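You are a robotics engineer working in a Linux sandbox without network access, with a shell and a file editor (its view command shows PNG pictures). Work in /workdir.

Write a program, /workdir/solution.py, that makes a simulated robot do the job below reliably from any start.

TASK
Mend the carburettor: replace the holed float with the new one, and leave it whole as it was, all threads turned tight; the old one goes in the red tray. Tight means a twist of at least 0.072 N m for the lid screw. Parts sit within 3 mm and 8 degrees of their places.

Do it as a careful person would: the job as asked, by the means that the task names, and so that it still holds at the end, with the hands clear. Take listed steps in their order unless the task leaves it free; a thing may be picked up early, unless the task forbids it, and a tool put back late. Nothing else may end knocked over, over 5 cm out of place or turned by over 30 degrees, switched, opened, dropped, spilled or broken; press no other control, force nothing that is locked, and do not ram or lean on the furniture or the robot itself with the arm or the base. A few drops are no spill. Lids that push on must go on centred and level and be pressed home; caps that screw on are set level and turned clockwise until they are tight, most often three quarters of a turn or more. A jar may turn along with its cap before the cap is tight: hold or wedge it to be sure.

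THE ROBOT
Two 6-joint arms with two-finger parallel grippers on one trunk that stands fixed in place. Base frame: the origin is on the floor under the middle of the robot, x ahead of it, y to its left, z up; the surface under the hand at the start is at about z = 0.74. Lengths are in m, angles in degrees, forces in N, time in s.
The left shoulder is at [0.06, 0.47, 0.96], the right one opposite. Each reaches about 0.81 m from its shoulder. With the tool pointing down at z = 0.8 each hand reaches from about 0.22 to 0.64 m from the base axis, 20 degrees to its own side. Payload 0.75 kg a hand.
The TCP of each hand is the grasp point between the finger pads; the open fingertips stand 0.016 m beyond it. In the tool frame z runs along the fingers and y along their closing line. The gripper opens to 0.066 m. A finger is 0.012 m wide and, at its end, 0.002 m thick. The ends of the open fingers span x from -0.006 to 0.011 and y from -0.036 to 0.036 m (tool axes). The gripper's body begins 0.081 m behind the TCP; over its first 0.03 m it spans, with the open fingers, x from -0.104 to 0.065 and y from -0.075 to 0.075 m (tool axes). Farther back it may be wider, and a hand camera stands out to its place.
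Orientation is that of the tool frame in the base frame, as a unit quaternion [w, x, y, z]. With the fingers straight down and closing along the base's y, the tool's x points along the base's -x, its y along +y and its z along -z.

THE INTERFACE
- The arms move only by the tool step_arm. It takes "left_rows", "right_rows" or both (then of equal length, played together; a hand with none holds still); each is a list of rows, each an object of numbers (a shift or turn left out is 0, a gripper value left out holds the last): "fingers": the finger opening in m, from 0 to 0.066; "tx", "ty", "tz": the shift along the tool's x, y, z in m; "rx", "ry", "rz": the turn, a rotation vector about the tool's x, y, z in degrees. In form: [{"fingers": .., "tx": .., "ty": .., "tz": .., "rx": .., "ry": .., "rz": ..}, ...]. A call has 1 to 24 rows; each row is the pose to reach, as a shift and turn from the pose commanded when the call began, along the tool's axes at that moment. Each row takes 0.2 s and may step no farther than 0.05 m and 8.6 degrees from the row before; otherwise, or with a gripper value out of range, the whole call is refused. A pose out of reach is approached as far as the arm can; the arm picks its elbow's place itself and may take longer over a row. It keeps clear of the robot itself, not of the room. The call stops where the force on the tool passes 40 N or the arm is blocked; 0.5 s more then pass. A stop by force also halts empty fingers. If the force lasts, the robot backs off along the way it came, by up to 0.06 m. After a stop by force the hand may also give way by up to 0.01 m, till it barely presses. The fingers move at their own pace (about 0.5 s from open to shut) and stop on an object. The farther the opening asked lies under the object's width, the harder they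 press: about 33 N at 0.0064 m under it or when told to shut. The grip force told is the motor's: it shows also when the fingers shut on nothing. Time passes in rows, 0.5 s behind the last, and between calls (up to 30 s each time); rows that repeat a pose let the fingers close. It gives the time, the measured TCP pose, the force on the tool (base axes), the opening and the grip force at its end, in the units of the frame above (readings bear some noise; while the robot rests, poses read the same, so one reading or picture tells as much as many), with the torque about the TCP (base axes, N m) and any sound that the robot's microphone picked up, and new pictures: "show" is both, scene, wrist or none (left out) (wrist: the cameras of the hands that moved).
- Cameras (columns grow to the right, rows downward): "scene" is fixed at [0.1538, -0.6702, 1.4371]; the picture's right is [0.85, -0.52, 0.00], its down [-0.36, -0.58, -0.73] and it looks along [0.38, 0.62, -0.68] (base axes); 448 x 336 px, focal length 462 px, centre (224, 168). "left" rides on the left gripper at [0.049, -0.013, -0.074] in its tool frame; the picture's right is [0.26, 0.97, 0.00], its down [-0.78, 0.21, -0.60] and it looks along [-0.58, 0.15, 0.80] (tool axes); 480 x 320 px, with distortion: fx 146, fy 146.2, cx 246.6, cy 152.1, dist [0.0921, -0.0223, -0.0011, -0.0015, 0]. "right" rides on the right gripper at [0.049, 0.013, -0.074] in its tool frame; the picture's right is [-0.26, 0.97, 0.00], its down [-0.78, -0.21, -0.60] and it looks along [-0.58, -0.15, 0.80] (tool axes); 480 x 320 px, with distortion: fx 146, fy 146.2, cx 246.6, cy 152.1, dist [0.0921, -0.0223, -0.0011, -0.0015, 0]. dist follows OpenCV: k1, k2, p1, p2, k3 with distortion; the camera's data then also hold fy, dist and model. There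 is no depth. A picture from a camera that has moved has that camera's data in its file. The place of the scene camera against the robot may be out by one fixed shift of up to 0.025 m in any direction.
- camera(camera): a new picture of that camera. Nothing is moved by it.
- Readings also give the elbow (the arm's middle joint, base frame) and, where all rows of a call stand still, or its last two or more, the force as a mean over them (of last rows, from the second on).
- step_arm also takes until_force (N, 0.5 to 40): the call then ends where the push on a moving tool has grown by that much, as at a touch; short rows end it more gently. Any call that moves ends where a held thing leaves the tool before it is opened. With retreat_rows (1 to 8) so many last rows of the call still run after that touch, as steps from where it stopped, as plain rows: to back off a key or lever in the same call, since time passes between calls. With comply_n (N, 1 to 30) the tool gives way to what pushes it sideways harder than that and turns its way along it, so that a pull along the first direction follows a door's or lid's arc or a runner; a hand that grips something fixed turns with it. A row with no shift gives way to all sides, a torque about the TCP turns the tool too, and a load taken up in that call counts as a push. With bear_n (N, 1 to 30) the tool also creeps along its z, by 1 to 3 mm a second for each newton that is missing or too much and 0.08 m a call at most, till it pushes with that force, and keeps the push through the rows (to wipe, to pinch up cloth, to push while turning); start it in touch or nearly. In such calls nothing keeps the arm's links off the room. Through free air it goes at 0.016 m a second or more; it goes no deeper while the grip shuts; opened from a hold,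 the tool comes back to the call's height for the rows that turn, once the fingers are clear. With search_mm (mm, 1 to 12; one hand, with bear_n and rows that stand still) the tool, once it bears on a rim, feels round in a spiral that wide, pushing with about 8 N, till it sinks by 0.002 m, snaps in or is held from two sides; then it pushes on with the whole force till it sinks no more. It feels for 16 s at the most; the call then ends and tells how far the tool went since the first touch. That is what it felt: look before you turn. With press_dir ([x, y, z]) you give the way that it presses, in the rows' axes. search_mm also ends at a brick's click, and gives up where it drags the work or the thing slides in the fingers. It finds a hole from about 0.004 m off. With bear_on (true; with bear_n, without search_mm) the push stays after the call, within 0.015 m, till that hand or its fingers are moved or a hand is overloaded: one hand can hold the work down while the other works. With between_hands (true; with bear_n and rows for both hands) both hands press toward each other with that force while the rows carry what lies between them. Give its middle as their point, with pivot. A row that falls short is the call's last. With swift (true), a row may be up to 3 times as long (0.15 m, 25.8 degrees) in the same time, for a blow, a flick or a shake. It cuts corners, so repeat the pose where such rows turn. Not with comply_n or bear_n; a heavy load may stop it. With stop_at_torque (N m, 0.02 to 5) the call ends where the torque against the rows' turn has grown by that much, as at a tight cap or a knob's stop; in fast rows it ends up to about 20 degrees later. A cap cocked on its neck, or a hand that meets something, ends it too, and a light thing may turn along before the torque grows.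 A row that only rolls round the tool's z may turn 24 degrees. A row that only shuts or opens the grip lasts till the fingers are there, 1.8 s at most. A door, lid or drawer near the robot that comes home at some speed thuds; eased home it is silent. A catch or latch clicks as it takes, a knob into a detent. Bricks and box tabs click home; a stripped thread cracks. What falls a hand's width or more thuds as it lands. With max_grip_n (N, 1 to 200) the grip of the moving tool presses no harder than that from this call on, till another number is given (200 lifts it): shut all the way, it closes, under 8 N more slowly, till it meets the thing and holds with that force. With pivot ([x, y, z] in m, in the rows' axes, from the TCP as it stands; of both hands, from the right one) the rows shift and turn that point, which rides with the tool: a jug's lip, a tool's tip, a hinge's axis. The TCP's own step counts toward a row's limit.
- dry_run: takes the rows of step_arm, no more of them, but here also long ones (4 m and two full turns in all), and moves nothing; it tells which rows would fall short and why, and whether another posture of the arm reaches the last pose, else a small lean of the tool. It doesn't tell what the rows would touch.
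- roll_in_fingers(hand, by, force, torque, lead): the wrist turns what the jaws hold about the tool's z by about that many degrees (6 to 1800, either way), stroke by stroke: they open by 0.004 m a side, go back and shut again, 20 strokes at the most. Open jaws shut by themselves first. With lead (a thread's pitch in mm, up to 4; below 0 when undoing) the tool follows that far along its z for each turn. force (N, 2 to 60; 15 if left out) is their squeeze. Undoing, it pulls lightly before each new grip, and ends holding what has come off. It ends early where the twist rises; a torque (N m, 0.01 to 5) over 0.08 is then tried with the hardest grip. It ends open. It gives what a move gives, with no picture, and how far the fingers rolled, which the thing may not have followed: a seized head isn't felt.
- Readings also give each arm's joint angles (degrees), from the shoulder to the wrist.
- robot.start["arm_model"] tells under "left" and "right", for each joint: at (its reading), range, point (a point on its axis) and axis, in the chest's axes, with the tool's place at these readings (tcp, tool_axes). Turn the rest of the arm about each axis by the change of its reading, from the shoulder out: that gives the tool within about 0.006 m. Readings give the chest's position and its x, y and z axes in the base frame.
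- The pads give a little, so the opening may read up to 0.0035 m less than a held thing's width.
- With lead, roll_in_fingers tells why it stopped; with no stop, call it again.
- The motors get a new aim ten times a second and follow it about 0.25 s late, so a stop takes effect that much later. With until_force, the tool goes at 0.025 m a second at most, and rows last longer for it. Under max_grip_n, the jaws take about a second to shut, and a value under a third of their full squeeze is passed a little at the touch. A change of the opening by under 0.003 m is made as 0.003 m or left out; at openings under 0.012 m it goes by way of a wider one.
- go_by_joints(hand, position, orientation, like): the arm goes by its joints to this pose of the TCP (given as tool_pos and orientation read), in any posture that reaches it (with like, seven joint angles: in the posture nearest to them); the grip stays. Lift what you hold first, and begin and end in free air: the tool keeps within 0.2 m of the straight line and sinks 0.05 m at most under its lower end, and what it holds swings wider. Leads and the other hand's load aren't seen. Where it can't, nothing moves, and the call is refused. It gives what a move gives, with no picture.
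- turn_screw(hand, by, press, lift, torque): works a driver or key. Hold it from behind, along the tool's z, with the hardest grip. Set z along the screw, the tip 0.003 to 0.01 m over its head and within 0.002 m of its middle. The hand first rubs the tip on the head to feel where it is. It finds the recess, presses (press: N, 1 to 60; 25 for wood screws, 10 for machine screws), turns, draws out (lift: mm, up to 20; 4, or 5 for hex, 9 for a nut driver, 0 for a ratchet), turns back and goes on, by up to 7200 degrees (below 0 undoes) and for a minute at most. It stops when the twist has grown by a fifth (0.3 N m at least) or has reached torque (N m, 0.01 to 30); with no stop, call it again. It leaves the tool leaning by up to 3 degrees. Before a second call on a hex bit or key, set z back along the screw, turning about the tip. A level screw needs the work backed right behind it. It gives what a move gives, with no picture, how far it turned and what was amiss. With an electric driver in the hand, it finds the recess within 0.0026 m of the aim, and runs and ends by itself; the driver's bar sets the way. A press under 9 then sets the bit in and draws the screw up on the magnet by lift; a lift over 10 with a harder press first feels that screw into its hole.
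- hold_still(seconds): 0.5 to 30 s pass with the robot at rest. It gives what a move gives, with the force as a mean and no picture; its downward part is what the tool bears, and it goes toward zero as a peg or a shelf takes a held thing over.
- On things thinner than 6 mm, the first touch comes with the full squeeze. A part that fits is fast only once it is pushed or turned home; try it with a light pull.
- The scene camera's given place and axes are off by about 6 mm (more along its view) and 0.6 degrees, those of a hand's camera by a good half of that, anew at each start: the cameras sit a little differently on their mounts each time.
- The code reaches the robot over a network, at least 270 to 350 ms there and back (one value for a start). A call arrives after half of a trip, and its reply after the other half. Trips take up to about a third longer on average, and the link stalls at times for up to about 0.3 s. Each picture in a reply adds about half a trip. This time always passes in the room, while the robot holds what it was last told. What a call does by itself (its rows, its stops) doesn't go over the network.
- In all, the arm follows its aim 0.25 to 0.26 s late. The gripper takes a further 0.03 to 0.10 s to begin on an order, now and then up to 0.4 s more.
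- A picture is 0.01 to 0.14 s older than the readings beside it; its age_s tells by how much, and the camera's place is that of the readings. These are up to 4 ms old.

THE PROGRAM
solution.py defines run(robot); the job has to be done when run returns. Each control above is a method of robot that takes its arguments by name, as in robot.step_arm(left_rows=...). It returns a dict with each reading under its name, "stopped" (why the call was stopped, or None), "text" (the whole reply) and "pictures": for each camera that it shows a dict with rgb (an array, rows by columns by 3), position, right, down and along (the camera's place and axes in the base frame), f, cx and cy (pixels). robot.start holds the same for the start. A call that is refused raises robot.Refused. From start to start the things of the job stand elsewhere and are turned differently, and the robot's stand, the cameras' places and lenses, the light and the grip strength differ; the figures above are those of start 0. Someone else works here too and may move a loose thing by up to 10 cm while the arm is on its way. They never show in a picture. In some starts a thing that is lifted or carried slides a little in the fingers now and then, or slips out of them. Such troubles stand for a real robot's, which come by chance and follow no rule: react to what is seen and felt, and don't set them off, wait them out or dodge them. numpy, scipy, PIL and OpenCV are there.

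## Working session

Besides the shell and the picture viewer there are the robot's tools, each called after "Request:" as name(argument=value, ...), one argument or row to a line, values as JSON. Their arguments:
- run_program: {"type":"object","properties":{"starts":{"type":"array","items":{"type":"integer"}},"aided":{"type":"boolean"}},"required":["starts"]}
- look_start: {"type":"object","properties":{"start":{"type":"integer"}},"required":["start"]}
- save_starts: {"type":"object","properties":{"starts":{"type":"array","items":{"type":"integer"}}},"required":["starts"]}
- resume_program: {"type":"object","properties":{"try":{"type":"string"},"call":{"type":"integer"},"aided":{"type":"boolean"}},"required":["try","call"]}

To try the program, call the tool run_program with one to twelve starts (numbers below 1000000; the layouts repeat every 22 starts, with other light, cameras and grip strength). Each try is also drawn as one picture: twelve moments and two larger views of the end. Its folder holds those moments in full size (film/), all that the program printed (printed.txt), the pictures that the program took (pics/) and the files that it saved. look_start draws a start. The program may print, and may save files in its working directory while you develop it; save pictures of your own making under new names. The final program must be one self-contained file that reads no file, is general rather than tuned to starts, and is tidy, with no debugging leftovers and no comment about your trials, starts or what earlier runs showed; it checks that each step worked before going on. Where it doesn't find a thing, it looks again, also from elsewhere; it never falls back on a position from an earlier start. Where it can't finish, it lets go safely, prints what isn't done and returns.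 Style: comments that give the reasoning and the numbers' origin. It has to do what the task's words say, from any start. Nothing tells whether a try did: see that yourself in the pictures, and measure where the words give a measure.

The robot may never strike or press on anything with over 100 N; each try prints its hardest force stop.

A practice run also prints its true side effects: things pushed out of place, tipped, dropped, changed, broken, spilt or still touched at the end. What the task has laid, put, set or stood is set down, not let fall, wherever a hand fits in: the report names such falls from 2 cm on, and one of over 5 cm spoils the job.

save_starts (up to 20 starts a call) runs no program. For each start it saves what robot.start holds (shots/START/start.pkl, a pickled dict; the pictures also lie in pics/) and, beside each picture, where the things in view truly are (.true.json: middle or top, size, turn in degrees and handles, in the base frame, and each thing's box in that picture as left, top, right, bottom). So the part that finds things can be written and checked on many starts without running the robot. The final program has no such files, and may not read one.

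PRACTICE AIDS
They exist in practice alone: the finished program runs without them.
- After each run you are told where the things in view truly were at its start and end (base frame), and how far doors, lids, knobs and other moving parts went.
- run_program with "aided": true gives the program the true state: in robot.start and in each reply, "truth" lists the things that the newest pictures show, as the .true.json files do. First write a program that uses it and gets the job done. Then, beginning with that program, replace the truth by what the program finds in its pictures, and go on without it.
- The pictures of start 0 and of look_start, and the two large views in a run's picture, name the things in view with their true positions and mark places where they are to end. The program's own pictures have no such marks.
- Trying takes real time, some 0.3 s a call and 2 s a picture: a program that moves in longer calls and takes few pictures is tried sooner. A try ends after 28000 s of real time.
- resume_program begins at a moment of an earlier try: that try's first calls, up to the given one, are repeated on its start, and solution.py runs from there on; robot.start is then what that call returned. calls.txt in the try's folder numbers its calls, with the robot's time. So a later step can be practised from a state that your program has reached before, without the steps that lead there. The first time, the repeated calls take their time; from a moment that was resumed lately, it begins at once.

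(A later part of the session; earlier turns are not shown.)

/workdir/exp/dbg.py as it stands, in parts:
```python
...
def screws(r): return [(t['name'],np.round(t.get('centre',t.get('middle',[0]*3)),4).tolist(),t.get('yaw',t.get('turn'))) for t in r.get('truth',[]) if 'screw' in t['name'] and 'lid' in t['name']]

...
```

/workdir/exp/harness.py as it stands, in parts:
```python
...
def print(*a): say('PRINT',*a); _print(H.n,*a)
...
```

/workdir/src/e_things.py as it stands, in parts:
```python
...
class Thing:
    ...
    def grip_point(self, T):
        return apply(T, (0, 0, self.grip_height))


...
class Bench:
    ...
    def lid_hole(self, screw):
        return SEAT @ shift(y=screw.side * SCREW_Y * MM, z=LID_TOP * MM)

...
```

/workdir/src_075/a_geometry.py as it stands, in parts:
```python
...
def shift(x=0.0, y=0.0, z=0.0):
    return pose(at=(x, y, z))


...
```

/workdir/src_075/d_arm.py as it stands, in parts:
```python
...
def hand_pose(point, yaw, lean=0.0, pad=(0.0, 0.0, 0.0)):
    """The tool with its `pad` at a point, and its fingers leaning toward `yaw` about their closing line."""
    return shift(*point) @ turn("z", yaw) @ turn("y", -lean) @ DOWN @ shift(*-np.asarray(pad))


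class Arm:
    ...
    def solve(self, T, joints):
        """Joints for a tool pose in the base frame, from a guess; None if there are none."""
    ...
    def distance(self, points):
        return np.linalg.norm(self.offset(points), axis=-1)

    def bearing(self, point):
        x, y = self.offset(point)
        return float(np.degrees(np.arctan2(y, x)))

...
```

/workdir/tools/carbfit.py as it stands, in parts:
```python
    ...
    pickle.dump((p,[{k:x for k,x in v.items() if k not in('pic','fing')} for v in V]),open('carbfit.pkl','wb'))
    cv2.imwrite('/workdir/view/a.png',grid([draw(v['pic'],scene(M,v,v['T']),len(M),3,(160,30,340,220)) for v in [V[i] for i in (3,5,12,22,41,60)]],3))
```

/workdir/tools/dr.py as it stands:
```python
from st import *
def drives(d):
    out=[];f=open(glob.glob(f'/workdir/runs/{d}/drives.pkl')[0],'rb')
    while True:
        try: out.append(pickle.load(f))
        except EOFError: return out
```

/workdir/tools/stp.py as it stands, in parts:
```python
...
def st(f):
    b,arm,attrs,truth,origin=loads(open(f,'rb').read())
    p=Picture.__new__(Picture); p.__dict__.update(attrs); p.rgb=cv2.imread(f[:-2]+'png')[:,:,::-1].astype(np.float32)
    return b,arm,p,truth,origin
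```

Request:
run_program(
  starts=[3,8,32,2,41,1,10,16],
  aided=true,
)

```text
start 3: the program ran to its end; ended at 1268 s after 540 calls; force stops 0; side effects: none; picture: runs/076_start3/film.png
truly, at the start (base frame, m): new float middle [0.51, 0.106, 0.766], turned 136.0 degrees; float chamber lid middle [0.433, -0.04, 0.821], turned -90.0 degrees; lid screw middle [0.433, -0.009, 0.806], turned -90.0 degrees; lid screw middle [0.433, -0.071, 0.806], turned -90.0 degrees; red tray top [0.378, 0.084, 0.744], turned -126.0 degrees; cross screwdriver middle [0.326, -0.198, 0.755], turned 76.0 degrees; screw block middle [0.455, -0.192, 0.746], turned -90.0 degrees; red tray middle [0.378, 0.084, 0.751], turned 54.0 degrees; finned head middle [0.348, -0.4, 0.755], turned -90.0 degrees; new barrel middle [0.506, -0.415, 0.778], turned -90.0 degrees; carburettor leaflet middle [0.684, -0.105, 0.873], turned -89.0 degrees; brass washer middle [0.328, -0.51, 0.757], turned -90.0 degrees; head nut middle [0.276, -0.51, 0.754], turned -90.0 degrees
truly, at the end (base frame, m): new float middle [0.434, -0.041, 0.795], turned 121.0 degrees; float chamber lid middle [0.433, -0.04, 0.821], turned -91.0 degrees; lid screw middle [0.433, -0.009, 0.806], turned -5.0 degrees; lid screw middle [0.433, -0.071, 0.806], turned -24.0 degrees; holed float middle [0.382, 0.091, 0.77], turned -75.0 degrees; red tray top [0.378, 0.084, 0.744], turned -126.0 degrees; finned head middle [0.348, -0.4, 0.755], turned -90.0 degrees; head nut middle [0.276, -0.51, 0.754], turned -90.0 degrees; brass washer middle [0.328, -0.51, 0.757], turned -90.0 degrees; head nut middle [0.276, -0.557, 0.754], turned -90.0 degrees; brass washer middle [0.328, -0.557, 0.757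], turned -90.0 degrees; cross screwdriver middle [0.326, -0.198, 0.755], turned 76.0 degrees; new piston middle [0.433, -0.525, 0.762], turned -90.0 degrees; head nut middle [0.276, -0.604, 0.754], turned -90.0 degrees; brass washer middle [0.328, -0.604, 0.757], turned -90.0 degrees; new barrel middle [0.506, -0.415, 0.778], turned -90.0 degrees
536 DONE

start 8: the program ran to its end; ended at 1423 s after 563 calls; force stops 0; side effects: none; picture: runs/076_start8/film.png
truly, at the start (base frame, m): new float middle [0.493, 0.046, 0.766], turned 97.0 degrees; float chamber lid middle [0.483, -0.09, 0.821], turned -90.0 degrees; red tray top [0.359, 0.021, 0.744], turned -118.0 degrees; red tray middle [0.359, 0.021, 0.751], turned 62.0 degrees; cross screwdriver middle [0.339, -0.184, 0.755], turned 60.0 degrees; screw block middle [0.492, -0.29, 0.746], turned -101.0 degrees; finned head middle [0.398, -0.45, 0.755], turned -90.0 degrees
truly, at the end (base frame, m): new float middle [0.483, -0.09, 0.795], turned 89.0 degrees; float chamber lid middle [0.483, -0.09, 0.821], turned -91.0 degrees; holed float middle [0.361, 0.022, 0.77], turned -74.0 degrees; red tray top [0.359, 0.021, 0.744], turned -118.0 degrees; finned head middle [0.398, -0.45, 0.755], turned -90.0 degrees; head nut middle [0.326, -0.56, 0.754], turned -90.0 degrees; cross screwdriver middle [0.339, -0.184, 0.755], turned 60.0 degrees; brass washer middle [0.378, -0.56, 0.757], turned -90.0 degrees; head nut middle [0.326, -0.607, 0.754], turned -90.0 degrees; brass washer middle [0.378, -0.607, 0.757], turned -90.0 degrees; screw block middle [0.491, -0.291, 0.746], turned -102.0 degrees; head nut middle [0.326, -0.654, 0.754], turned -90.0 degrees; brass washer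 middle [0.378, -0.654, 0.757], turned -90.0 degrees; new barrel middle [0.556, -0.465, 0.778], turned -90.0 degrees; head nut middle [0.326, -0.701, 0.754], turned -90.0 degrees; small parts board middle [0.353, -0.685, 0.751], turned -90.0 degrees
559 DONE

start 32: the program ran to its end; ended at 1337 s after 561 calls; force stops 1, the hardest at 40 N; side effects: none; picture: runs/076_start32/film.png
truly, at the start (base frame, m): new float middle [0.54, 0.077, 0.766], turned 150.0 degrees; float chamber lid middle [0.483, -0.09, 0.821], turned -90.0 degrees; red tray top [0.371, 0.002, 0.744], turned 77.0 degrees; red tray middle [0.371, 0.002, 0.751], turned -103.0 degrees; cross screwdriver middle [0.423, -0.265, 0.755], turned 71.0 degrees; finned head middle [0.398, -0.45, 0.755], turned -90.0 degrees; screw block middle [0.572, -0.255, 0.746], turned -97.0 degrees; new barrel middle [0.556, -0.465, 0.778], turned -90.0 degrees; brass washer middle [0.378, -0.56, 0.757], turned -90.0 degrees; head nut middle [0.326, -0.56, 0.754], turned -90.0 degrees
truly, at the end (base frame, m): new float middle [0.482, -0.089, 0.795], turned 96.0 degrees; float chamber lid middle [0.483, -0.09, 0.821], turned -92.0 degrees; holed float middle [0.373, 0.006, 0.77], turned -75.0 degrees; red tray top [0.371, 0.002, 0.744], turned 77.0 degrees; finned head middle [0.398, -0.45, 0.755], turned -90.0 degrees; head nut middle [0.326, -0.56, 0.754], turned -90.0 degrees; cross screwdriver middle [0.423, -0.265, 0.755], turned 71.0 degrees; brass washer middle [0.378, -0.56, 0.757], turned -90.0 degrees; head nut middle [0.326, -0.607, 0.754], turned -90.0 degrees; brass washer middle [0.378, -0.607, 0.757], turned -90.0 degrees; head nut middle [0.326, -0.654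, 0.754], turned -90.0 degrees; brass washer middle [0.378, -0.654, 0.757], turned -90.0 degrees; new barrel middle [0.556, -0.465, 0.778], turned -90.0 degrees; head nut middle [0.326, -0.701, 0.754], turned -90.0 degrees; small parts board middle [0.353, -0.685, 0.751], turned -90.0 degrees; brass washer middle [0.378, -0.701, 0.757], turned -90.0 degrees
173 !! None stopped in row 1 (right hand): the force on the tool passed its limit at 40 N (the readings are from after the stop); the commanded pose is now the measured one
557 DONE

start 2: the program ran to its end; ended at 1880 s after 676 calls; force stops 0; side effects: none; picture: runs/076_start2/film.png
truly, at the start (base frame, m): new float middle [0.559, 0.199, 0.766], turned 70.0 degrees; float chamber lid middle [0.483, 0.06, 0.821], turned -90.0 degrees; red tray top [0.344, 0.134, 0.744], turned 107.0 degrees; cross screwdriver middle [0.376, -0.065, 0.755], turned 58.0 degrees; red tray middle [0.344, 0.134, 0.751], turned -73.0 degrees; finned head middle [0.398, -0.3, 0.755], turned -90.0 degrees
truly, at the end (base frame, m): float chamber lid middle [0.483, 0.06, 0.821], turned -90.0 degrees; lid screw middle [0.483, 0.091, 0.806], turned 61.0 degrees; lid screw middle [0.483, 0.029, 0.806], turned -111.0 degrees; holed float middle [0.342, 0.134, 0.77], turned -96.0 degrees; red tray top [0.344, 0.134, 0.744], turned 107.0 degrees; head nut middle [0.326, -0.41, 0.754], turned -90.0 degrees; head nut middle [0.326, -0.457, 0.754], turned -90.0 degrees; brass washer middle [0.378, -0.41, 0.757], turned -90.0 degrees; head nut middle [0.326, -0.504, 0.754], turned -90.0 degrees; finned head middle [0.398, -0.3, 0.755], turned -90.0 degrees; head nut middle [0.326, -0.551, 0.754],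 turned -90.0 degrees; small parts board middle [0.353, -0.535, 0.751], turned -90.0 degrees; new piston middle [0.483, -0.425, 0.762], turned -90.0 degrees; piston pin middle [0.326, -0.62, 0.756], turned 23.0 degrees; needle bearing middle [0.378, -0.599, 0.759], turned 90.0 degrees; red tray middle [0.344, 0.134, 0.751], turned -73.0 degrees
672 DONE

start 41: the program ran to its end; ended at 833 s after 379 calls; force stops 0; side effects: none; picture: runs/076_start41/film.png
truly, at the start (base frame, m): new float middle [0.476, 0.184, 0.766], turned -13.0 degrees; float chamber lid middle [0.433, 0.01, 0.821], turned -90.0 degrees; red tray top [0.36, 0.15, 0.744], turned 68.0 degrees; cross screwdriver middle [0.343, -0.144, 0.755], turned 34.0 degrees; screw block middle [0.492, -0.153, 0.746], turned -118.0 degrees; finned head middle [0.348, -0.35, 0.755], turned -90.0 degrees; red tray middle [0.36, 0.15, 0.751], turned -112.0 degrees; new barrel middle [0.506, -0.365, 0.778], turned -90.0 degrees; carburettor leaflet middle [0.717, -0.07, 0.873], turned -78.0 degrees; brass washer middle [0.328, -0.46, 0.757], turned -90.0 degrees; head nut middle [0.276, -0.46, 0.754], turned -90.0 degrees
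truly, at the end (base frame, m): float chamber lid middle [0.433, 0.01, 0.821], turned -88.0 degrees; lid screw middle [0.433, 0.041, 0.81], turned -33.0 degrees; lid screw middle [0.433, -0.022, 0.812], turned -139.0 degrees; holed float middle [0.362, 0.148, 0.77], turned -87.0 degrees; head nut middle [0.276, -0.46, 0.754], turned -90.0 degrees; brass washer middle [0.328, -0.46, 0.757], turned -90.0 degrees; finned head middle [0.348, -0.35, 0.755], turned -90.0 degrees; head nut middle [0.276, -0.507, 0.754], turned -90.0 degrees; brass washer middle [0.328, -0.507, 0.757], turned -90.0 degrees; head nut middle [0.276, -0.554, 0.754], turned -90.0 degrees; brass washer middle [0.328, -0.554, 0.757], turned -90.0 degrees; new piston middle [0.433, -0.475, 0.762], turned -90.0 degrees; head nut middle [0.276, -0.601, 0.754], turned -90.0 degrees; small parts board middle [0.303, -0.585, 0.751], turned -90.0 degrees; brass washer middle [0.328, -0.601, 0.757], turned -90.0 degrees; new barrel middle [0.506, -0.365, 0.778], turned -90.0 degrees
375 FAILED Failure('the right screw does not stand in its hole')

start 1: the program ran to its end; ended at 753 s after 353 calls; force stops 0; side effects: none; picture: runs/076_start1/film.png
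truly, at the start (base frame, m): new float middle [0.557, 0.128, 0.766], turned -132.0 degrees; float chamber lid middle [0.483, -0.09, 0.821], turned -90.0 degrees; red tray top [0.468, 0.036, 0.744], turned 7.0 degrees; cross screwdriver middle [0.407, -0.251, 0.755], turned 80.0 degrees; screw block middle [0.483, -0.251, 0.746], turned -81.0 degrees; red tray middle [0.468, 0.036, 0.751], turned -173.0 degrees; finned head middle [0.398, -0.45, 0.755], turned -90.0 degrees; new barrel middle [0.556, -0.465, 0.778], turned -90.0 degrees; carburettor leaflet middle [0.752, -0.12, 0.873], turned -74.0 degrees
truly, at the end (base frame, m): new float middle [0.484, -0.089, 0.795], turned -172.0 degrees; float chamber lid middle [0.483, -0.09, 0.821], turned -95.0 degrees; lid screw middle [0.482, -0.06, 0.813], turned -85.0 degrees; holed float middle [0.477, 0.038, 0.77], turned -78.0 degrees; red tray top [0.468, 0.036, 0.744], turned 7.0 degrees; finned head middle [0.398, -0.45, 0.755], turned -90.0 degrees; cross screwdriver middle [0.407, -0.251, 0.755], turned 80.0 degrees; head nut middle [0.326, -0.56, 0.754], turned -90.0 degrees; head nut middle [0.326, -0.607, 0.754], turned -90.0 degrees; brass washer middle [0.378, -0.607, 0.757], turned -90.0 degrees; screw block middle [0.482, -0.251, 0.746], turned -82.0 degrees; head nut middle [0.326, -0.654, 0.754], turned -90.0 degrees; new piston middle [0.483, -0.575, 0.762], turned -90.0 degrees; brass washer middle [0.378, -0.654, 0.757], turned -90.0 degrees; new barrel middle [0.556, -0.465, 0.778], turned -90.0 degrees; head nut middle [0.326, -0.701, 0.754], turned -90.0 degrees
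349 FAILED Failure('the left screw does not stand in its hole')

start 10: the program ran to its end; ended at 1387 s after 566 calls; force stops 0; side effects: none; picture: runs/076_start10/film.png
truly, at the start (base frame, m): new float middle [0.54, 0.077, 0.766], turned 150.0 degrees; float chamber lid middle [0.483, -0.09, 0.821], turned -90.0 degrees; red tray top [0.371, 0.002, 0.744], turned 77.0 degrees; cross screwdriver middle [0.423, -0.265, 0.755], turned 71.0 degrees; red tray middle [0.371, 0.002, 0.751], turned -103.0 degrees; finned head middle [0.398, -0.45, 0.755], turned -90.0 degrees; screw block middle [0.572, -0.255, 0.746], turned -97.0 degrees; new barrel middle [0.556, -0.465, 0.778], turned -90.0 degrees; brass washer middle [0.378, -0.56, 0.757], turned -90.0 degrees; head nut middle [0.326, -0.56, 0.754], turned -90.0 degrees
truly, at the end (base frame, m): new float middle [0.484, -0.09, 0.795], turned 102.0 degrees; float chamber lid middle [0.483, -0.09, 0.821], turned -91.0 degrees; holed float middle [0.376, 0.005, 0.77], turned -75.0 degrees; red tray top [0.371, 0.002, 0.744], turned 77.0 degrees; finned head middle [0.398, -0.45, 0.755], turned -90.0 degrees; head nut middle [0.326, -0.56, 0.754], turned -90.0 degrees; cross screwdriver middle [0.423, -0.265, 0.755], turned 71.0 degrees; brass washer middle [0.378, -0.56, 0.757], turned -90.0 degrees; head nut middle [0.326, -0.607, 0.754], turned -90.0 degrees; brass washer middle [0.378, -0.607, 0.757], turned -90.0 degrees; head nut middle [0.326, -0.654, 0.754], turned -90.0 degrees; brass washer middle [0.378, -0.654, 0.757], turned -90.0 degrees; new barrel middle [0.556, -0.465, 0.778], turned -90.0 degrees; head nut middle [0.326, -0.701, 0.754], turned -90.0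 degrees; small parts board middle [0.353, -0.685, 0.751], turned -90.0 degrees; brass washer middle [0.378, -0.701, 0.757], turned -90.0 degrees
562 DONE

start 16: the program ran to its end; ended at 1260 s after 529 calls; force stops 0; side effects: none; picture: runs/076_start16/film.png
truly, at the start (base frame, m): new float middle [0.548, 0.018, 0.766], turned -157.0 degrees; float chamber lid middle [0.483, -0.14, 0.821], turned -90.0 degrees; red tray top [0.389, -0.006, 0.744], turned -1.0 degrees; cross screwdriver middle [0.365, -0.177, 0.755], turned 61.0 degrees; red tray middle [0.389, -0.006, 0.751], turned 179.0 degrees; screw block middle [0.505, -0.255, 0.746], turned -81.0 degrees; finned head middle [0.398, -0.5, 0.755], turned -90.0 degrees; carburettor leaflet middle [0.734, -0.154, 0.873], turned -95.0 degrees; new barrel middle [0.556, -0.515, 0.778], turned -90.0 degrees
truly, at the end (base frame, m): new float middle [0.484, -0.14, 0.795], turned 155.0 degrees; float chamber lid middle [0.483, -0.14, 0.821], turned -91.0 degrees; holed float middle [0.389, -0.003, 0.77], turned -76.0 degrees; red tray top [0.389, -0.006, 0.744], turned -1.0 degrees; finned head middle [0.398, -0.5, 0.755], turned -90.0 degrees; cross screwdriver middle [0.365, -0.177, 0.755], turned 61.0 degrees; head nut middle [0.326, -0.61, 0.754], turned -90.0 degrees; brass washer middle [0.378, -0.61, 0.757], turned -90.0 degrees; head nut middle [0.326, -0.657, 0.754], turned -90.0 degrees; screw block middle [0.505, -0.255, 0.746], turned -81.0 degrees; brass washer middle [0.378, -0.657, 0.757], turned -90.0 degrees; new barrel middle [0.556, -0.515, 0.778], turned -90.0 degrees; head nut middle [0.326, -0.704, 0.754], turned -90.0 degrees; brass washer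 middle [0.378, -0.704, 0.757], turned -90.0 degrees
525 DONE
```

```bash
cd /workdir && sed -n '/===== 7/,$p' runs/076_start41/log.txt | cut -c1-200 | head -90
```

```text
 315    716  ===== 7 put the left screw back
 315    716  > fetch left left screw
 319    722   look l [-116.1  -27.7   77. ] yaw -90 lean 7.0 166/216 True corr [ 0.  -0.1  0. ] 0.2
 321    725   look l [-114.3  -26.8   41.4] yaw -90 lean 2.8 121/137 True corr [ 0.1 -0.2 -0.4] 0.2
 321    725   screw True [ 1.1 -0.9 29.7] left screw est [-114.1  -26.6    7.3] y-18 t0 ERR [-0.1  0.4 -0.7] true y-32 t0
 322    728   down to z 11.5 off [0.2 0.3 0.4] fz 1.9 elbow 58
 323    728   look l [-113.9  -29.7   26.3] yaw -90 lean 0.1 100/102 True corr [-0.1 -0.5  0.3] 0.1
 323    728   screw True [ 3.   0.6 14.6] left screw est [-113.4  -26.8    7.3] y-18 t0 ERR [ 0.6  0.2 -0.7] true y-32 t0
 324    730   grip 0.0078 27.6 [-113.9  -29.7   26.4] yaw -90 lean 0.1 [ 3.   0.  12.7]
 325    733  > plant left left screw   0.006
 329    740   lid check True 1.3 ] true y-89 t0 
 332    745   look l [ -2.4  29.8 109.4] yaw -90 lean 3.1 114/126 True corr [ 0.2 -0.2  0.1] 0.0
 332    745   hold [ 3.   0.  14.7] left screw est [-1.5 32.4 90.2] y-19 t3 ERR [-0.5  0.4  0.2] true y-33 t3
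 333    748   down to z 65.0 off [-0.7  0.7  0.7] fz 0.5 elbow 47
 333    748   lowered -1.3
 334    750   down to z 61.0 off [0.3 0.2 2.2] fz 2.4 elbow 47
 334    750   lowered 0.2
 334    750   > release left
 340    758  look l [ -1.9  28.3 100.4] yaw -90 lean 2.6 120/132 True corr [ 0.  -0.  -0.1] 0.1
 340    758  lift 3.0 expected 3.5 left screw est [ 0.  31.  69.3] y0 t0 ERR [ 0.   0.  -0.7] true y-33 t0
 340    758  ===== 8 put the right screw back
 340    758  > park left
 342    766  > fetch right right screw
 345    772   look r [  49.3 -176.9   79.9] yaw 90 lean 7.0 33/35 True corr [-1.5 -0.2 -0.4] 0.3
 345    772   spot True screw block est [  58.4 -164.2    6.1] y62 t0 ERR [-0.6 -2.2  0.1] true y-118 t0
 347    774   look r [  49.5 -177.3   45.8] yaw 90 lean 2.9 38/49 True corr [ 0.3  0.6 -0.4] 0.2
 347    774   spot True screw block est [  58.8 -163.7    6.1] y62 t0 ERR [-0.2 -1.7  0.1] true y-118 t0
 347    774   screw True [ 2.5  1.2 29.7] right screw est [  49.8 -179.6   11.6] y62 t0 ERR [-0.2 -1.6 -0.4] true y-133 t0
 348    778   down to z 15.8 off [ 0.  -0.2  1.2] fz 2.1 elbow 71
 349    778   look r [  49.8 -176.7   31. ] yaw 90 lean 0.2 24/25 False corr [0. 0. 0.] 0.0
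 349    778   screw True [ 2.3 -0.2 15. ] right screw est [  50.1 -179.    11.6] y62 t0 ERR [ 0.1 -1.  -0.4] true y-133 t0
 350    780   grip 0.0078 27.6 [  50.1 -176.5   31. ] yaw 90 lean 0.3 [ 2.5 -0.  12.9]
 351    782  > plant right right screw   0.006
 355    790   lid check True 1.5 ] true y-89 t0 
 358    795   look r [ -1.  -29.5 108.2] yaw 90 lean 3.0 96/100 True corr [-0.2  0.1  0.1] 0.1
 358    795   hold [ 2.5 -0.  14.9] right screw est [ -0.1 -31.6  88.8] y63 t3 ERR [-0.1  0.4 -1.2] true y-133 t4
 359    798   down to z 65.0 off [0.4 0.3 1.1] fz 1.1 elbow 34
 359    798   lowered -0.9
 360    800   down to z 61.0 off [1.9 0.7 3.8] fz 2.1 elbow 34
 361    802   down to z 59.0 off [2.  0.8 5.9] fz 4.2 elbow 32
 361    802   lowered 1.9
 361    802   > release right
 367    811  look r [ -1.2 -28.  100.6] yaw 90 lean 3.0 96/103 True corr [-0.1  0.4  0.2] 0.1
 367    811  lift -1.2 expected 3.5 right screw est [  0.  -31.   65.1] y0 t0 ERR [ 0.   1.  -6.9] true y-139 t32
 371    816  look r [ -0.7 -28.4 102.5] yaw 90 lean 3.2 100/106 True corr [ 0.1 -0.2  0.1] 0.1
 371    816  lift -0.8 expected 0.0 right screw est [  0.  -31.   65.5] y0 t0 ERR [ 0.   1.  -6.5] true y-139 t32
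 375    822  look r [ -0.7 -28.9 102. ] yaw 90 lean 3.0 99/104 True corr [-0.2  0.3  0.1] 0.1
 375    822  lift -1.6 expected 0.0 right screw est [  0.  -31.   64.7] y0 t0 ERR [ 0.   1.  -7.3] true y-139 t32
 375    822  FAILED Failure('the right screw does not stand in its hole')
 375    822  Traceback (most recent call last):
  File "solution.py", line 1986, in run
    say('=====',k,step[0]); job.persist(*step[1:]); sw_stats()
                            ~~~~~~~~~~~^^^^^^^^^^^
  File "solution.py", line 1334, in persist
    return step(*arguments)
  File "solution.py", line 1779, in put_back
    raise Failure(f"the {screw.name} does not stand in its hole")
<run_path>.Failure: the right screw does not stand in its hole

 375    822  > free_hand
 377    826  > park right
```

```bash
cd /workdir && sed -n '/===== 7/,$p' runs/076_start1/log.txt | cut -c1-200 | head -70; echo; grep -B14 -A14 '!!' runs/076_start32/log.txt | cut -c1-200
```

```text
 306    666  ===== 7 put the left screw back
 306    666  > fetch right left screw
 310    674   look r [  -1.3 -176.6   78.4] yaw 90 lean 7.2 53/65 True corr [-0.2 -0.3 -0.5] 0.3
 310    674   spot True screw block est [  -2.  -162.2    5.9] y-81 t0 ERR [-1.  -1.2 -0.1] true y-81 t0
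 312    676   look r [  -3.7 -177.3   44.5] yaw 90 lean 2.9 49/76 True corr [ 0.1 -0.3 -0.3] 0.2
 312    676   spot True screw block est [  -2.  -162.     5.9] y-81 t0 ERR [-1.  -1.  -0.1] true y-81 t0
 312    676   screw True [ 2.8 -2.2 28.9] left screw est [  -0.  -180.3   11.4] y-81 t0 ERR [-1.  -1.3 -0.6] true y-72 t0
 313    680   down to z 15.6 off [-1.4 -0.5  0.2] fz 1.7 elbow 90
 314    680   look r [  -1.5 -178.    29.5] yaw 90 lean 0.2 44/58 True corr [-0.2 -0.2 -0.2] 0.1
 314    680   screw True [ 2.8 -1.3 13.8] left screw est [  -0.3 -180.7   11.4] y-81 t0 ERR [-1.3 -1.7 -0.6] true y-72 t0
 316    686   down to z 15.6 off [-1.4 -0.2  0.2] fz 1.9 elbow 90
 317    686   look r [  -1.9 -178.1   29.4] yaw 90 lean 0.1 47/58 True corr [-0.2 -0.2 -0.5] 0.2
 317    686   screw True [ 2.7 -1.5 13.6] left screw est [  -0.4 -180.9   11.4] y-81 t0 ERR [-1.4 -1.9 -0.6] true y-72 t0
 319    691   down to z 15.6 off [-1.5  0.   0.2] fz 1.6 elbow 90
 320    691   look r [  -2.2 -178.    29.4] yaw 90 lean 0.2 47/58 True corr [-0.2 -0.1 -0.3] 0.2
 320    691   screw True [ 2.  -1.9 13.7] left screw est [  -0.3 -180.    11.4] y-81 t0 ERR [-1.3 -1.  -0.6] true y-72 t0
 322    697   down to z 15.6 off [-0.5 -0.2 -0.2] fz 2.0 elbow 90
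 323    697   look r [  -1.  -177.4   29. ] yaw 90 lean 0.2 47/61 True corr [-0.1 -0.2 -0.3] 0.2
 323    697   screw True [ 3.  -0.5 13.3] left screw est [  -0.4 -180.5   11.4] y-81 t0 ERR [-1.4 -1.5 -0.6] true y-72 t0
 324    699   grip 0.0078 32.7 [  -1.  -177.5   29.3] yaw 90 lean 0.1 [ 3.  -0.  11.5]
 325    702  > plant right left screw   0.006
 329    709   lid check True -0.4 ] true y-90 t0 
 332    714   look r [ -0.9  33.3 108.7] yaw 90 lean 2.9 170/171 True corr [-0.  -0.1  0.1] 0.2
 332    714   hold [ 2.2 -0.  13.5] left screw est [ 0.  31.5 90.8] y-81 t3 ERR [ 0.  -0.5  0.8] true y-73 t7
 333    717   down to z 65.0 off [0.7 0.7 1.4] fz 1.2 elbow 33
 333    717   lowered -0.6
 334    719   down to z 61.0 off [2.6 1.3 5.7] fz 2.4 elbow 33
 335    721   down to z 59.0 off [2.6 1.4 7.6] fz 8.7 elbow 32
 335    721   lowered 3.6
 335    721   > release right
 341    730  look r [ -0.4  33.8 101.3] yaw 90 lean 2.8 140/171 True corr [ 0.2 -0.   0.1] 0.2
 341    730  lift -2.4 expected 3.5 left screw est [ 0.  31.  63.9] y0 t0 ERR [ 1.   1.  -9.1] true y-85 t51
 345    736  look r [ -0.2  34.1 102.2] yaw 90 lean 2.9 141/176 True corr [-0.   0.1 -0.2] 0.1
 345    736  lift -2.4 expected 0.0 left screw est [ 0.  31.  63.9] y0 t0 ERR [ 1.   1.  -9.1] true y-85 t51
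 349    742  look r [ -0.5  33.8 101. ] yaw 90 lean 3.0 138/171 True corr [0.  0.1 0.1] 0.2
 349    742  lift -2.2 expected 0.0 left screw est [ 0.  31.  64.1] y0 t0 ERR [ 1.   1.  -8.9] true y-85 t51
 349    742  FAILED Failure('the left screw does not stand in its hole')
 349    742  Traceback (most recent call last):
  File "solution.py", line 1986, in run
    say('=====',k,step[0]); job.persist(*step[1:]); sw_stats()
                            ~~~~~~~~~~~^^^^^^^^^^^
  File "solution.py", line 1334, in persist
    return step(*arguments)
  File "solution.py", line 1779, in put_back
    raise Failure(f"the {screw.name} does not stand in its hole")
<run_path>.Failure: the left screw does not stand in its hole

 349    742  > free_hand
 351    746  > park right

 140    354   lowered 0.1
 140    354   straddle True [2.2 0.2 3.8]
 143    365   sw False -87 [ 4.8 -0.2  8. ] 1.4 0.0136
 148    382     wound 33.3 left screw est [ 0.  31.  66.3] y0 t0 ERR [ 0.   0.  -2.7] true y-89 t0
 148    382  > wind right left screw 1 9
 153    396   sw False -87 [-2.3 -1.7  2. ] 0.3 0.0139
 164    423   sw False -88 [-2.2 -2.   2. ] 0.4 0.0138
 165    425   sw False 0 [1.9 1.8 2. ] 0.7 0.0138
 169    431   look r [ -1.   34.4 100.3] yaw 90 lean 2.5 156/164 True corr [0.3 0.2 0.1] 0.3
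 169    431   lift 3.4 expected 2.5 left screw est [ 0.  31.  69.7] y0 t0 ERR [ 0.   0.  -0.3] true y161 t0
 170    435   down to z 70.7 off [ 1.9 -0.3  2.7] fz 0.3 elbow 35
 170    435   lowered 0.7
 170    435   straddle True [ 1.9 -0.3  4.4]
 171    437   sw False -44 [-1.9 -2.2  2.4] 0.4 0.0138
 173    440   !! None stopped in row 1 (right hand): the force on the tool passed its limit at 40 N (the readings are from after the stop); the commanded pose is now the measured one
 177    446   look r [-2.5 33.4 98.7] yaw 90 lean 2.5 158/161 True corr [ 0.1  0.2 -0.1] 0.1
 177    446   lift 3.4 expected 3.4 left screw est [ 0.  31.  69.7] y0 t0 ERR [ 0.   0.  -0.3] true y161 t0
 178    450   down to z 70.7 off [-0.3 -1.8  0.9] fz 1.4 elbow 36
 178    450   lowered -1.1
 178    450   straddle True [-0.3 -1.8  2.6]
 186    467  look r [ -1.6  33.7 100.1] yaw 90 lean 2.7 152/162 True corr [-0.3 -0.2  0. ] 0.0
 186    467  lift 3.2 expected 3.5 left screw est [ 0.  31.  69.5] y0 t0 ERR [ 0.   0.  -0.5] true y-26 t0
 186    467  > wind right left screw 1 4
 187    471   down to z 70.7 off [ 1.7 -0.5  1.9] fz 0.4 elbow 34
 187    471   lowered -0.1
 187    471   straddle True [ 1.7 -0.5  3.6]
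 190    478   sw False -88 [-1.2  2.7  2.3] 1.1 0.0139
 199    502  down to z 80.0 off [1.3 1.6 7.7] fz -0.5 elbow 33
 200    504  draw True 0.0078 [ -2.6  34.9 110.6] yaw 129 lean 1.4
```

```bash
cd /workdir && cat tools/zoom.py | head -30; cat > tools/z2.py <<'EOF'
import sys,cv2,numpy as np
# usage: z2.py x0 y0 x1 y1 scale files...
x0,y0,x1,y1,s=map(int,sys.argv[1:6]); ims=[]
for f in sys.argv[6:]:
    im=cv2.imread(f)[y0:y1,x0:x1]; im=cv2.resize(im,None,fx=s,fy=s,interpolation=cv2.INTER_CUBIC)
    cv2.putText(im,f[-24:],(4,14),0,.45,(0,255,255),1); ims.append(im)
n=min(len(ims),max(1,1500//ims[0].shape[1]))
while len(ims)%n: ims.append(ims[0]*0)
cv2.imwrite('/workdir/view/a.png',np.vstack([np.hstack(ims[i:i+n]) for i in range(0,len(ims),n)]))
EOF
./py tools/z2.py 180 70 310 200 4 runs/076_start41/p0358.png runs/076_start41/p0367.png runs/076_start1/p0332.png runs/076_start1/p0341.png
```

```text
import sys,cv2,numpy as np
def zoom(im,x0,y0,x1,y1,sc,gamma=0.8,step=10):
    c=im[y0:y1,x0:x1]
    c=(255*(c/255.)**gamma).astype(np.uint8)
    c=cv2.resize(c,None,fx=sc,fy=sc,interpolation=cv2.INTER_CUBIC)
    for x in range(-(-x0//step)*step,x1,step):
        X=int((x-x0+0.5)*sc); cv2.putText(c,str(x),(X-12,12),0,0.4,(0,255,255),1)
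        for y in range(-(-y0//step)*step,y1,step):
            Y=int((y-y0+0.5)*sc); cv2.circle(c,(X,Y),1,(0,255,255),-1)
    for y in range(-(-y0//step)*step,y1,step):
        Y=int((y-y0+0.5)*sc); cv2.putText(c,str(y),(0,Y+4),0,0.4,(0,255,255),1)
    return c
if __name__=='__main__':
    out=sys.argv[1]; sc=int(sys.argv[2]); ims=[]
    for a in sys.argv[3:]:
        f,b=a.split(':'); ims.append(zoom(cv2.imread(f),*map(int,b.split(",")),sc,gamma=float(__import__("os").environ.get("G",0.8))))
    h=max(i.shape[0] for i in ims)
    cv2.imwrite(out,np.hstack([np.pad(i,((0,h-i.shape[0]),(0,4),(0,0))) for i in ims]))
```

View /workdir/view/a.png

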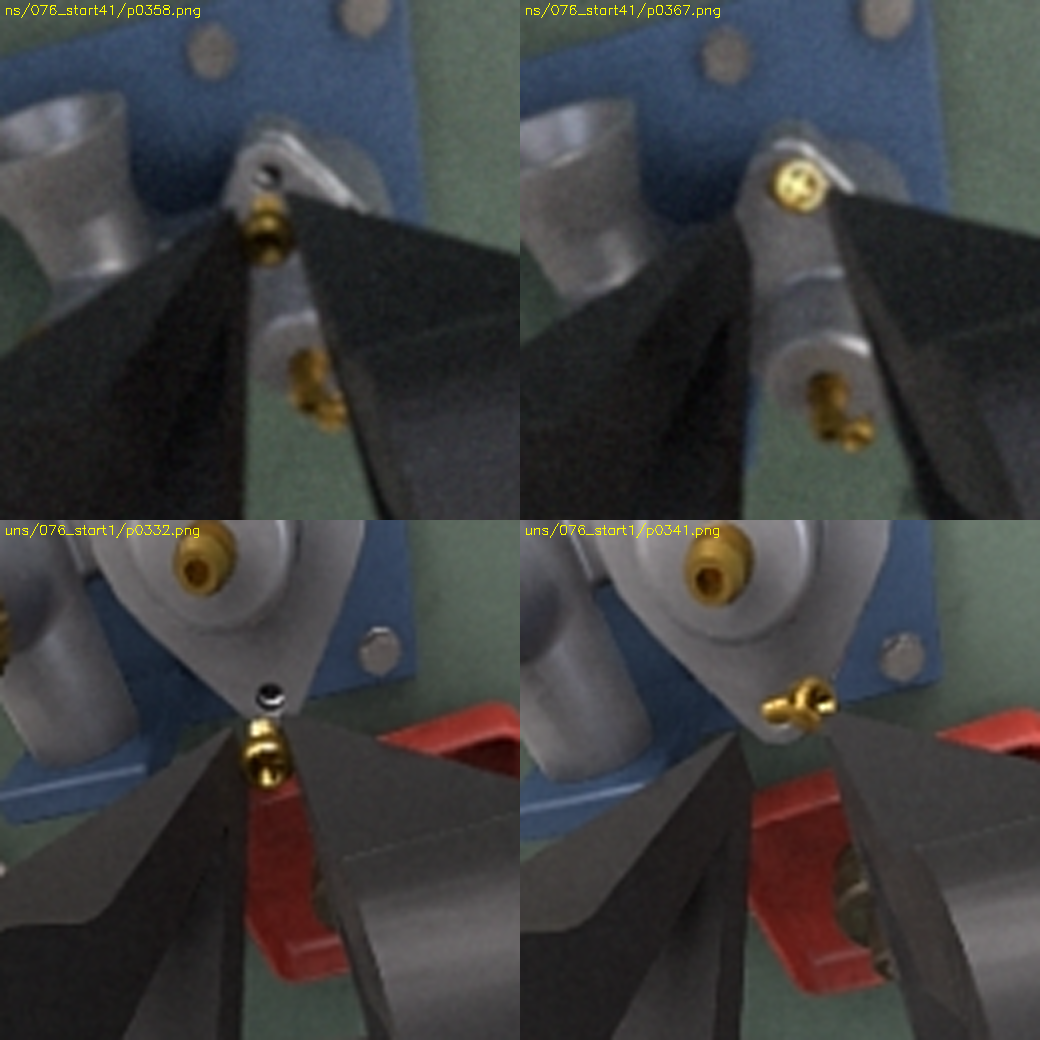

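```bash
cd /workdir && for s in 3 8 32 2 41 1 10 16; do echo "--- $s"; sed -n '/===== 7/,/===== 9/p' runs/076_start$s/log.txt | awk '/> plant/{p=1} /=====/{p=0} p' | grep -E 'plant|hold|down to z [56]|lift|lid check' | cut -c13-150 | sed 's/screw est.*ERR/ERR/'; done
```

```text
--- 3
 > plant right left screw   0.006
  lid check True 0.0 ] true y-90 t0 
  hold [ 1.6  0.  13.1] left ERR [ 0.3 -0.7  0.5] true y0 t4
  down to z 65.0 off [1.7 2.  5.6] fz 4.7 elbow 34
  down to z 63.0 off [3.  3.1 7.4] fz 9.2 elbow 32
  lid check True -0.4 ] true y-90 t0 
  hold [ 2.   0.  13.1] left ERR [ 0.5 -1.6  0.2] true y0 t3
  down to z 65.0 off [ 2.1 -0.1  1.8] fz 1.0 elbow 34
  down to z 61.0 off [1.9 0.5 2.5] fz 8.4 elbow 35
 lift 4.2 expected 3.5 left ERR [0.  0.  0.5] true y0 t0
 > plant right right screw   0.006
  lid check True 0.1 ] true y-90 t0 
  hold [ 1.6  0.  12.7] right ERR [-0.4 -0.7 -0.1] true y-23 t3
  down to z 65.0 off [ 0.4 -0.5  0.7] fz 1.4 elbow 60
  down to z 61.0 off [-0.  -0.5  2. ] fz 6.1 elbow 60
 lift 3.4 expected 3.5 right ERR [ 0.  -0.  -0.3] true y-24 t0
--- 8
 > plant right left screw   0.006
  lid check True -0.5 ] true y-90 t0 
  hold [ 1.6 -0.  12.9] left ERR [-0.2  0.3 -0.4] true y-36 t4
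  down to z 65.0 off [2.7 2.1 4.8] fz 2.9 elbow 34
  down to z 63.0 off [4.3 3.4 6.8] fz 8.8 elbow 31
  lid check True -0.6 ] true y-90 t0 
  hold [ 1.2 -0.  12.9] left ERR [ 0.4  0.7 -0.8] true y-36 t4
  down to z 65.0 off [0.4 0.8 0.2] fz 0.4 elbow 35
  down to z 61.0 off [1.9 1.7 1.7] fz 3.9 elbow 35
 lift 4.4 expected 3.5 left ERR [0.  0.  0.7] true y-35 t0
 > plant right right screw   0.006
  lid check True 0.6 ] true y-89 t0 
  hold [ 2.8 -0.  13.1] right ERR [-0.6  0.5  0.1] true y114 t4
  down to z 65.0 off [ 0.   0.8 -0.1] fz 0.9 elbow 59
  down to z 61.0 off [-0.   0.6  1.5] fz 6.1 elbow 60
 lift 3.0 expected 3.5 right ERR [ 0.   0.  -0.7] true y114 t0
--- 32
 > plant right left screw   0.006
  lid check True -0.6 ] true y-90 t0 
  hold [ 2.4 -0.  14. ] left ERR [-0.1 -0.5  0.3] true y-165 t2
  down to z 65.0 off [0.9 0.  1.6] fz 0.1 elbow 33
  down to z 61.0 off [0.3 0.5 1.8] fz 9.4 elbow 34
 lift 4.0 expected 3.5 left ERR [0.  0.  0.3] true y-167 t0
 > plant right right screw   0.006
  lid check True -0.6 ] true y-90 t0 
  hold [ 1.4 -0.  13.9] right ERR [ 0.3 -1.5 -0.4] true y-116 t3
  down to z 65.0 off [-0.1  0.3  0.4] fz 0.1 elbow 60
  down to z 61.0 off [ 0.  -0.3  1.9] fz 4.1 elbow 60
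 lift 3.2 expected 3.5 right ERR [ 0.   0.  -0.5] true y-117 t0
--- 2
 > plant left left screw   0.006
  lid check True 0.6 ] true y-89 t0 
  hold [ 2.7 -0.  14.6] left ERR [0.3 0.6 0.4] true y75 t3
  down to z 65.0 off [0.1 0.6 0.3] fz 2.3 elbow 49
  down to z 61.0 off [0.2 0.1 2.5] fz 2.0 elbow 49
 lift 3.6 expected 3.5 left ERR [ 0.   0.  -0.1] true y76 t0
 > plant left right screw   0.006
  lid check True 0.7 ] true y-89 t0 
  hold [ 1.9  0.  13.3] right ERR [-0.2  0.3 -0.3] true y-77 t11
  down to z 65.0 off [ 1.7 -2.3  4.9] fz 2.8 elbow 31
  down to z 63.0 off [ 3.  -3.1  6.7] fz 2.3 elbow 28
  lid check True 1.4 ] true y-88 t0 
  hold [ 1.9  0.  13.3] right ERR [-0.4 -0.5 -0.6] true y-77 t9
  down to z 65.0 off [ 0.3 -0.2  1.3] fz 1.5 elbow 31
  down to z 61.0 off [1.9 1.8 0.2] fz 1.7 elbow 31
 lift 4.0 expected 3.5 right ERR [ 0.  -0.   0.3] true y-89 t0
--- 41
 > plant left left screw   0.006
  lid check True 1.3 ] true y-89 t0 
  hold [ 3.   0.  14.7] left ERR [-0.5  0.4  0.2] true y-33 t3
  down to z 65.0 off [-0.7  0.7  0.7] fz 0.5 elbow 47
  down to z 61.0 off [0.3 0.2 2.2] fz 2.4 elbow 47
 lift 3.0 expected 3.5 left ERR [ 0.   0.  -0.7] true y-33 t0
 > plant right right screw   0.006
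  lid check True 1.5 ] true y-89 t0 
  hold [ 2.5 -0.  14.9] right ERR [-0.1  0.4 -1.2] true y-133 t4
  down to z 65.0 off [0.4 0.3 1.1] fz 1.1 elbow 34
  down to z 61.0 off [1.9 0.7 3.8] fz 2.1 elbow 34
  down to z 59.0 off [2.  0.8 5.9] fz 4.2 elbow 32
 lift -1.2 expected 3.5 right ERR [ 0.   1.  -6.9] true y-139 t32
 lift -0.8 expected 0.0 right ERR [ 0.   1.  -6.5] true y-139 t32
 lift -1.6 expected 0.0 right ERR [ 0.   1.  -7.3] true y-139 t32
--- 1
 > plant right left screw   0.006
  lid check True -0.4 ] true y-90 t0 
  hold [ 2.2 -0.  13.5] left ERR [ 0.  -0.5  0.8] true y-73 t7
  down to z 65.0 off [0.7 0.7 1.4] fz 1.2 elbow 33
  down to z 61.0 off [2.6 1.3 5.7] fz 2.4 elbow 33
  down to z 59.0 off [2.6 1.4 7.6] fz 8.7 elbow 32
 lift -2.4 expected 3.5 left ERR [ 1.   1.  -9.1] true y-85 t51
 lift -2.4 expected 0.0 left ERR [ 1.   1.  -9.1] true y-85 t51
 lift -2.2 expected 0.0 left ERR [ 1.   1.  -8.9] true y-85 t51
--- 10
 > plant right left screw   0.006
  lid check True -0.2 ] true y-90 t0 
  hold [ 2.4  0.  14.4] left ERR [-0.3 -0.5 -0.6] true y-179 t3
  down to z 65.0 off [ 0.3 -0.2  0.7] fz -0.3 elbow 34
  down to z 61.0 off [-0.   0.2  1.8] fz 6.6 elbow 34
 lift 3.0 expected 3.5 left ERR [ 0.   0.  -0.7] true y179 t0
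 > plant right right screw   0.006
  lid check True -0.3 ] true y-90 t0 
  hold [ 2.9 -0.  15.2] right ERR [ 0.4 -1.   0. ] true y63 t3
  down to z 65.0 off [ 0.4 -0.4 -0.6] fz 0.7 elbow 60
  down to z 61.0 off [ 0.  -0.5  2. ] fz 2.3 elbow 59
 lift 2.8 expected 3.5 right ERR [ 0.   0.  -0.9] true y64 t0
--- 16
 > plant right left screw   0.006
  lid check True 0.1 ] true y-90 t0 
  hold [ 3.2  0.  13.3] left ERR [ 0.4 -0.1 -0.4] true y-128 t3
  down to z 65.0 off [-0.4 -0.3  1.3] fz 1.1 elbow 55
  down to z 61.0 off [ 0.2 -0.1  1.7] fz 0.9 elbow 55
 lift 4.0 expected 3.5 left ERR [ 0.  -0.   0.3] true y-128 t0
 > plant right right screw   0.006
  lid check True 0.4 ] true y-89 t0 
  hold [ 3.7 -0.  14. ] right ERR [ 0.1 -0.1  0.2] true y-180 t4
  down to z 65.0 off [-0.6 -0.7 -0.6] fz -0.5 elbow 71
  down to z 61.0 off [-0.  -0.4  1.8] fz 3.3 elbow 71
 lift 3.2 expected 3.5 right ERR [ 0.   0.  -0.5] true y-180 t0
```

```bash
cd /workdir && cat py; cat tools/stp.py; cat > /tmp/t.py <<'EOF'
import sys; sys.path.insert(0,'/workdir/tools')
from stp import *
import glob
for run,n,side in (('076_start1',332,1),('076_start41',358,-1),('076_start3',None,1),('076_start2',None,-1)):
    f=f'/workdir/runs/{run}/p{n:04d}.st' if n else sorted(glob.glob(f'/workdir/runs/{run}/p*.st'))[-1]
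    r=st(f); b,arm=r[0],r[1]
    s=b.screws[side>0]; p=s.grip_point(shift(z=.008)@b.lid_hole(s))
    print(run,arm.hand,arm.distance(p).round(3),round(arm.bearing(p)))
    for yaw in (90,75,60):
        o=[]
        for lean in (0,4,8,12,16,20):
            goal=shift(*(arm.origin-arm.error[6:9]))@hand_pose(p,-yaw*arm.side,lean,s.pad)
            j=arm.solve(goal,arm.joints); o.append(None if j is None else round(j[2]-arm.error[2]))
        print('  ',yaw,o)
EOF
./py /tmp/t.py
```

```text
#!/bin/bash
cd /workdir; PYTHONPATH=/workdir/tools:$PYTHONPATH exec python "$@"
from dr import *
import glob,os,time,re
np.set_printoptions(precision=1,suppress=True,linewidth=200)
def st(f):
    b,arm,attrs,truth,origin=loads(open(f,'rb').read())
    p=Picture.__new__(Picture); p.__dict__.update(attrs); p.rgb=cv2.imread(f[:-2]+'png')[:,:,::-1].astype(np.float32)
    return b,arm,p,truth,origin
076_start1 right 0.588 44
   90 [33, 42, 48, 54, 59, 63]
   75 [33, 43, 51, 57, 63, 68]
   60 [33, 44, 53, 60, 66, 71]
076_start41 right 0.589 50
   90 [32, 42, 49, 55, 61, 65]
   75 [32, 43, 51, 58, 64, 70]
   60 [32, 44, 53, 60, 66, 72]
076_start3 right 0.591 51
   90 [30, 41, 48, 54, 60, 65]
   75 [30, 42, 50, 57, 63, 69]
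   60 [29, 42, 51, 59, 65, 71]
076_start2 left 0.611 -47
   90 [None, None, 32, 41, 48, 54]
   75 [None, 18, 36, 46, 53, 59]
   60 [None, 21, 38, 48, 56, 63]
```

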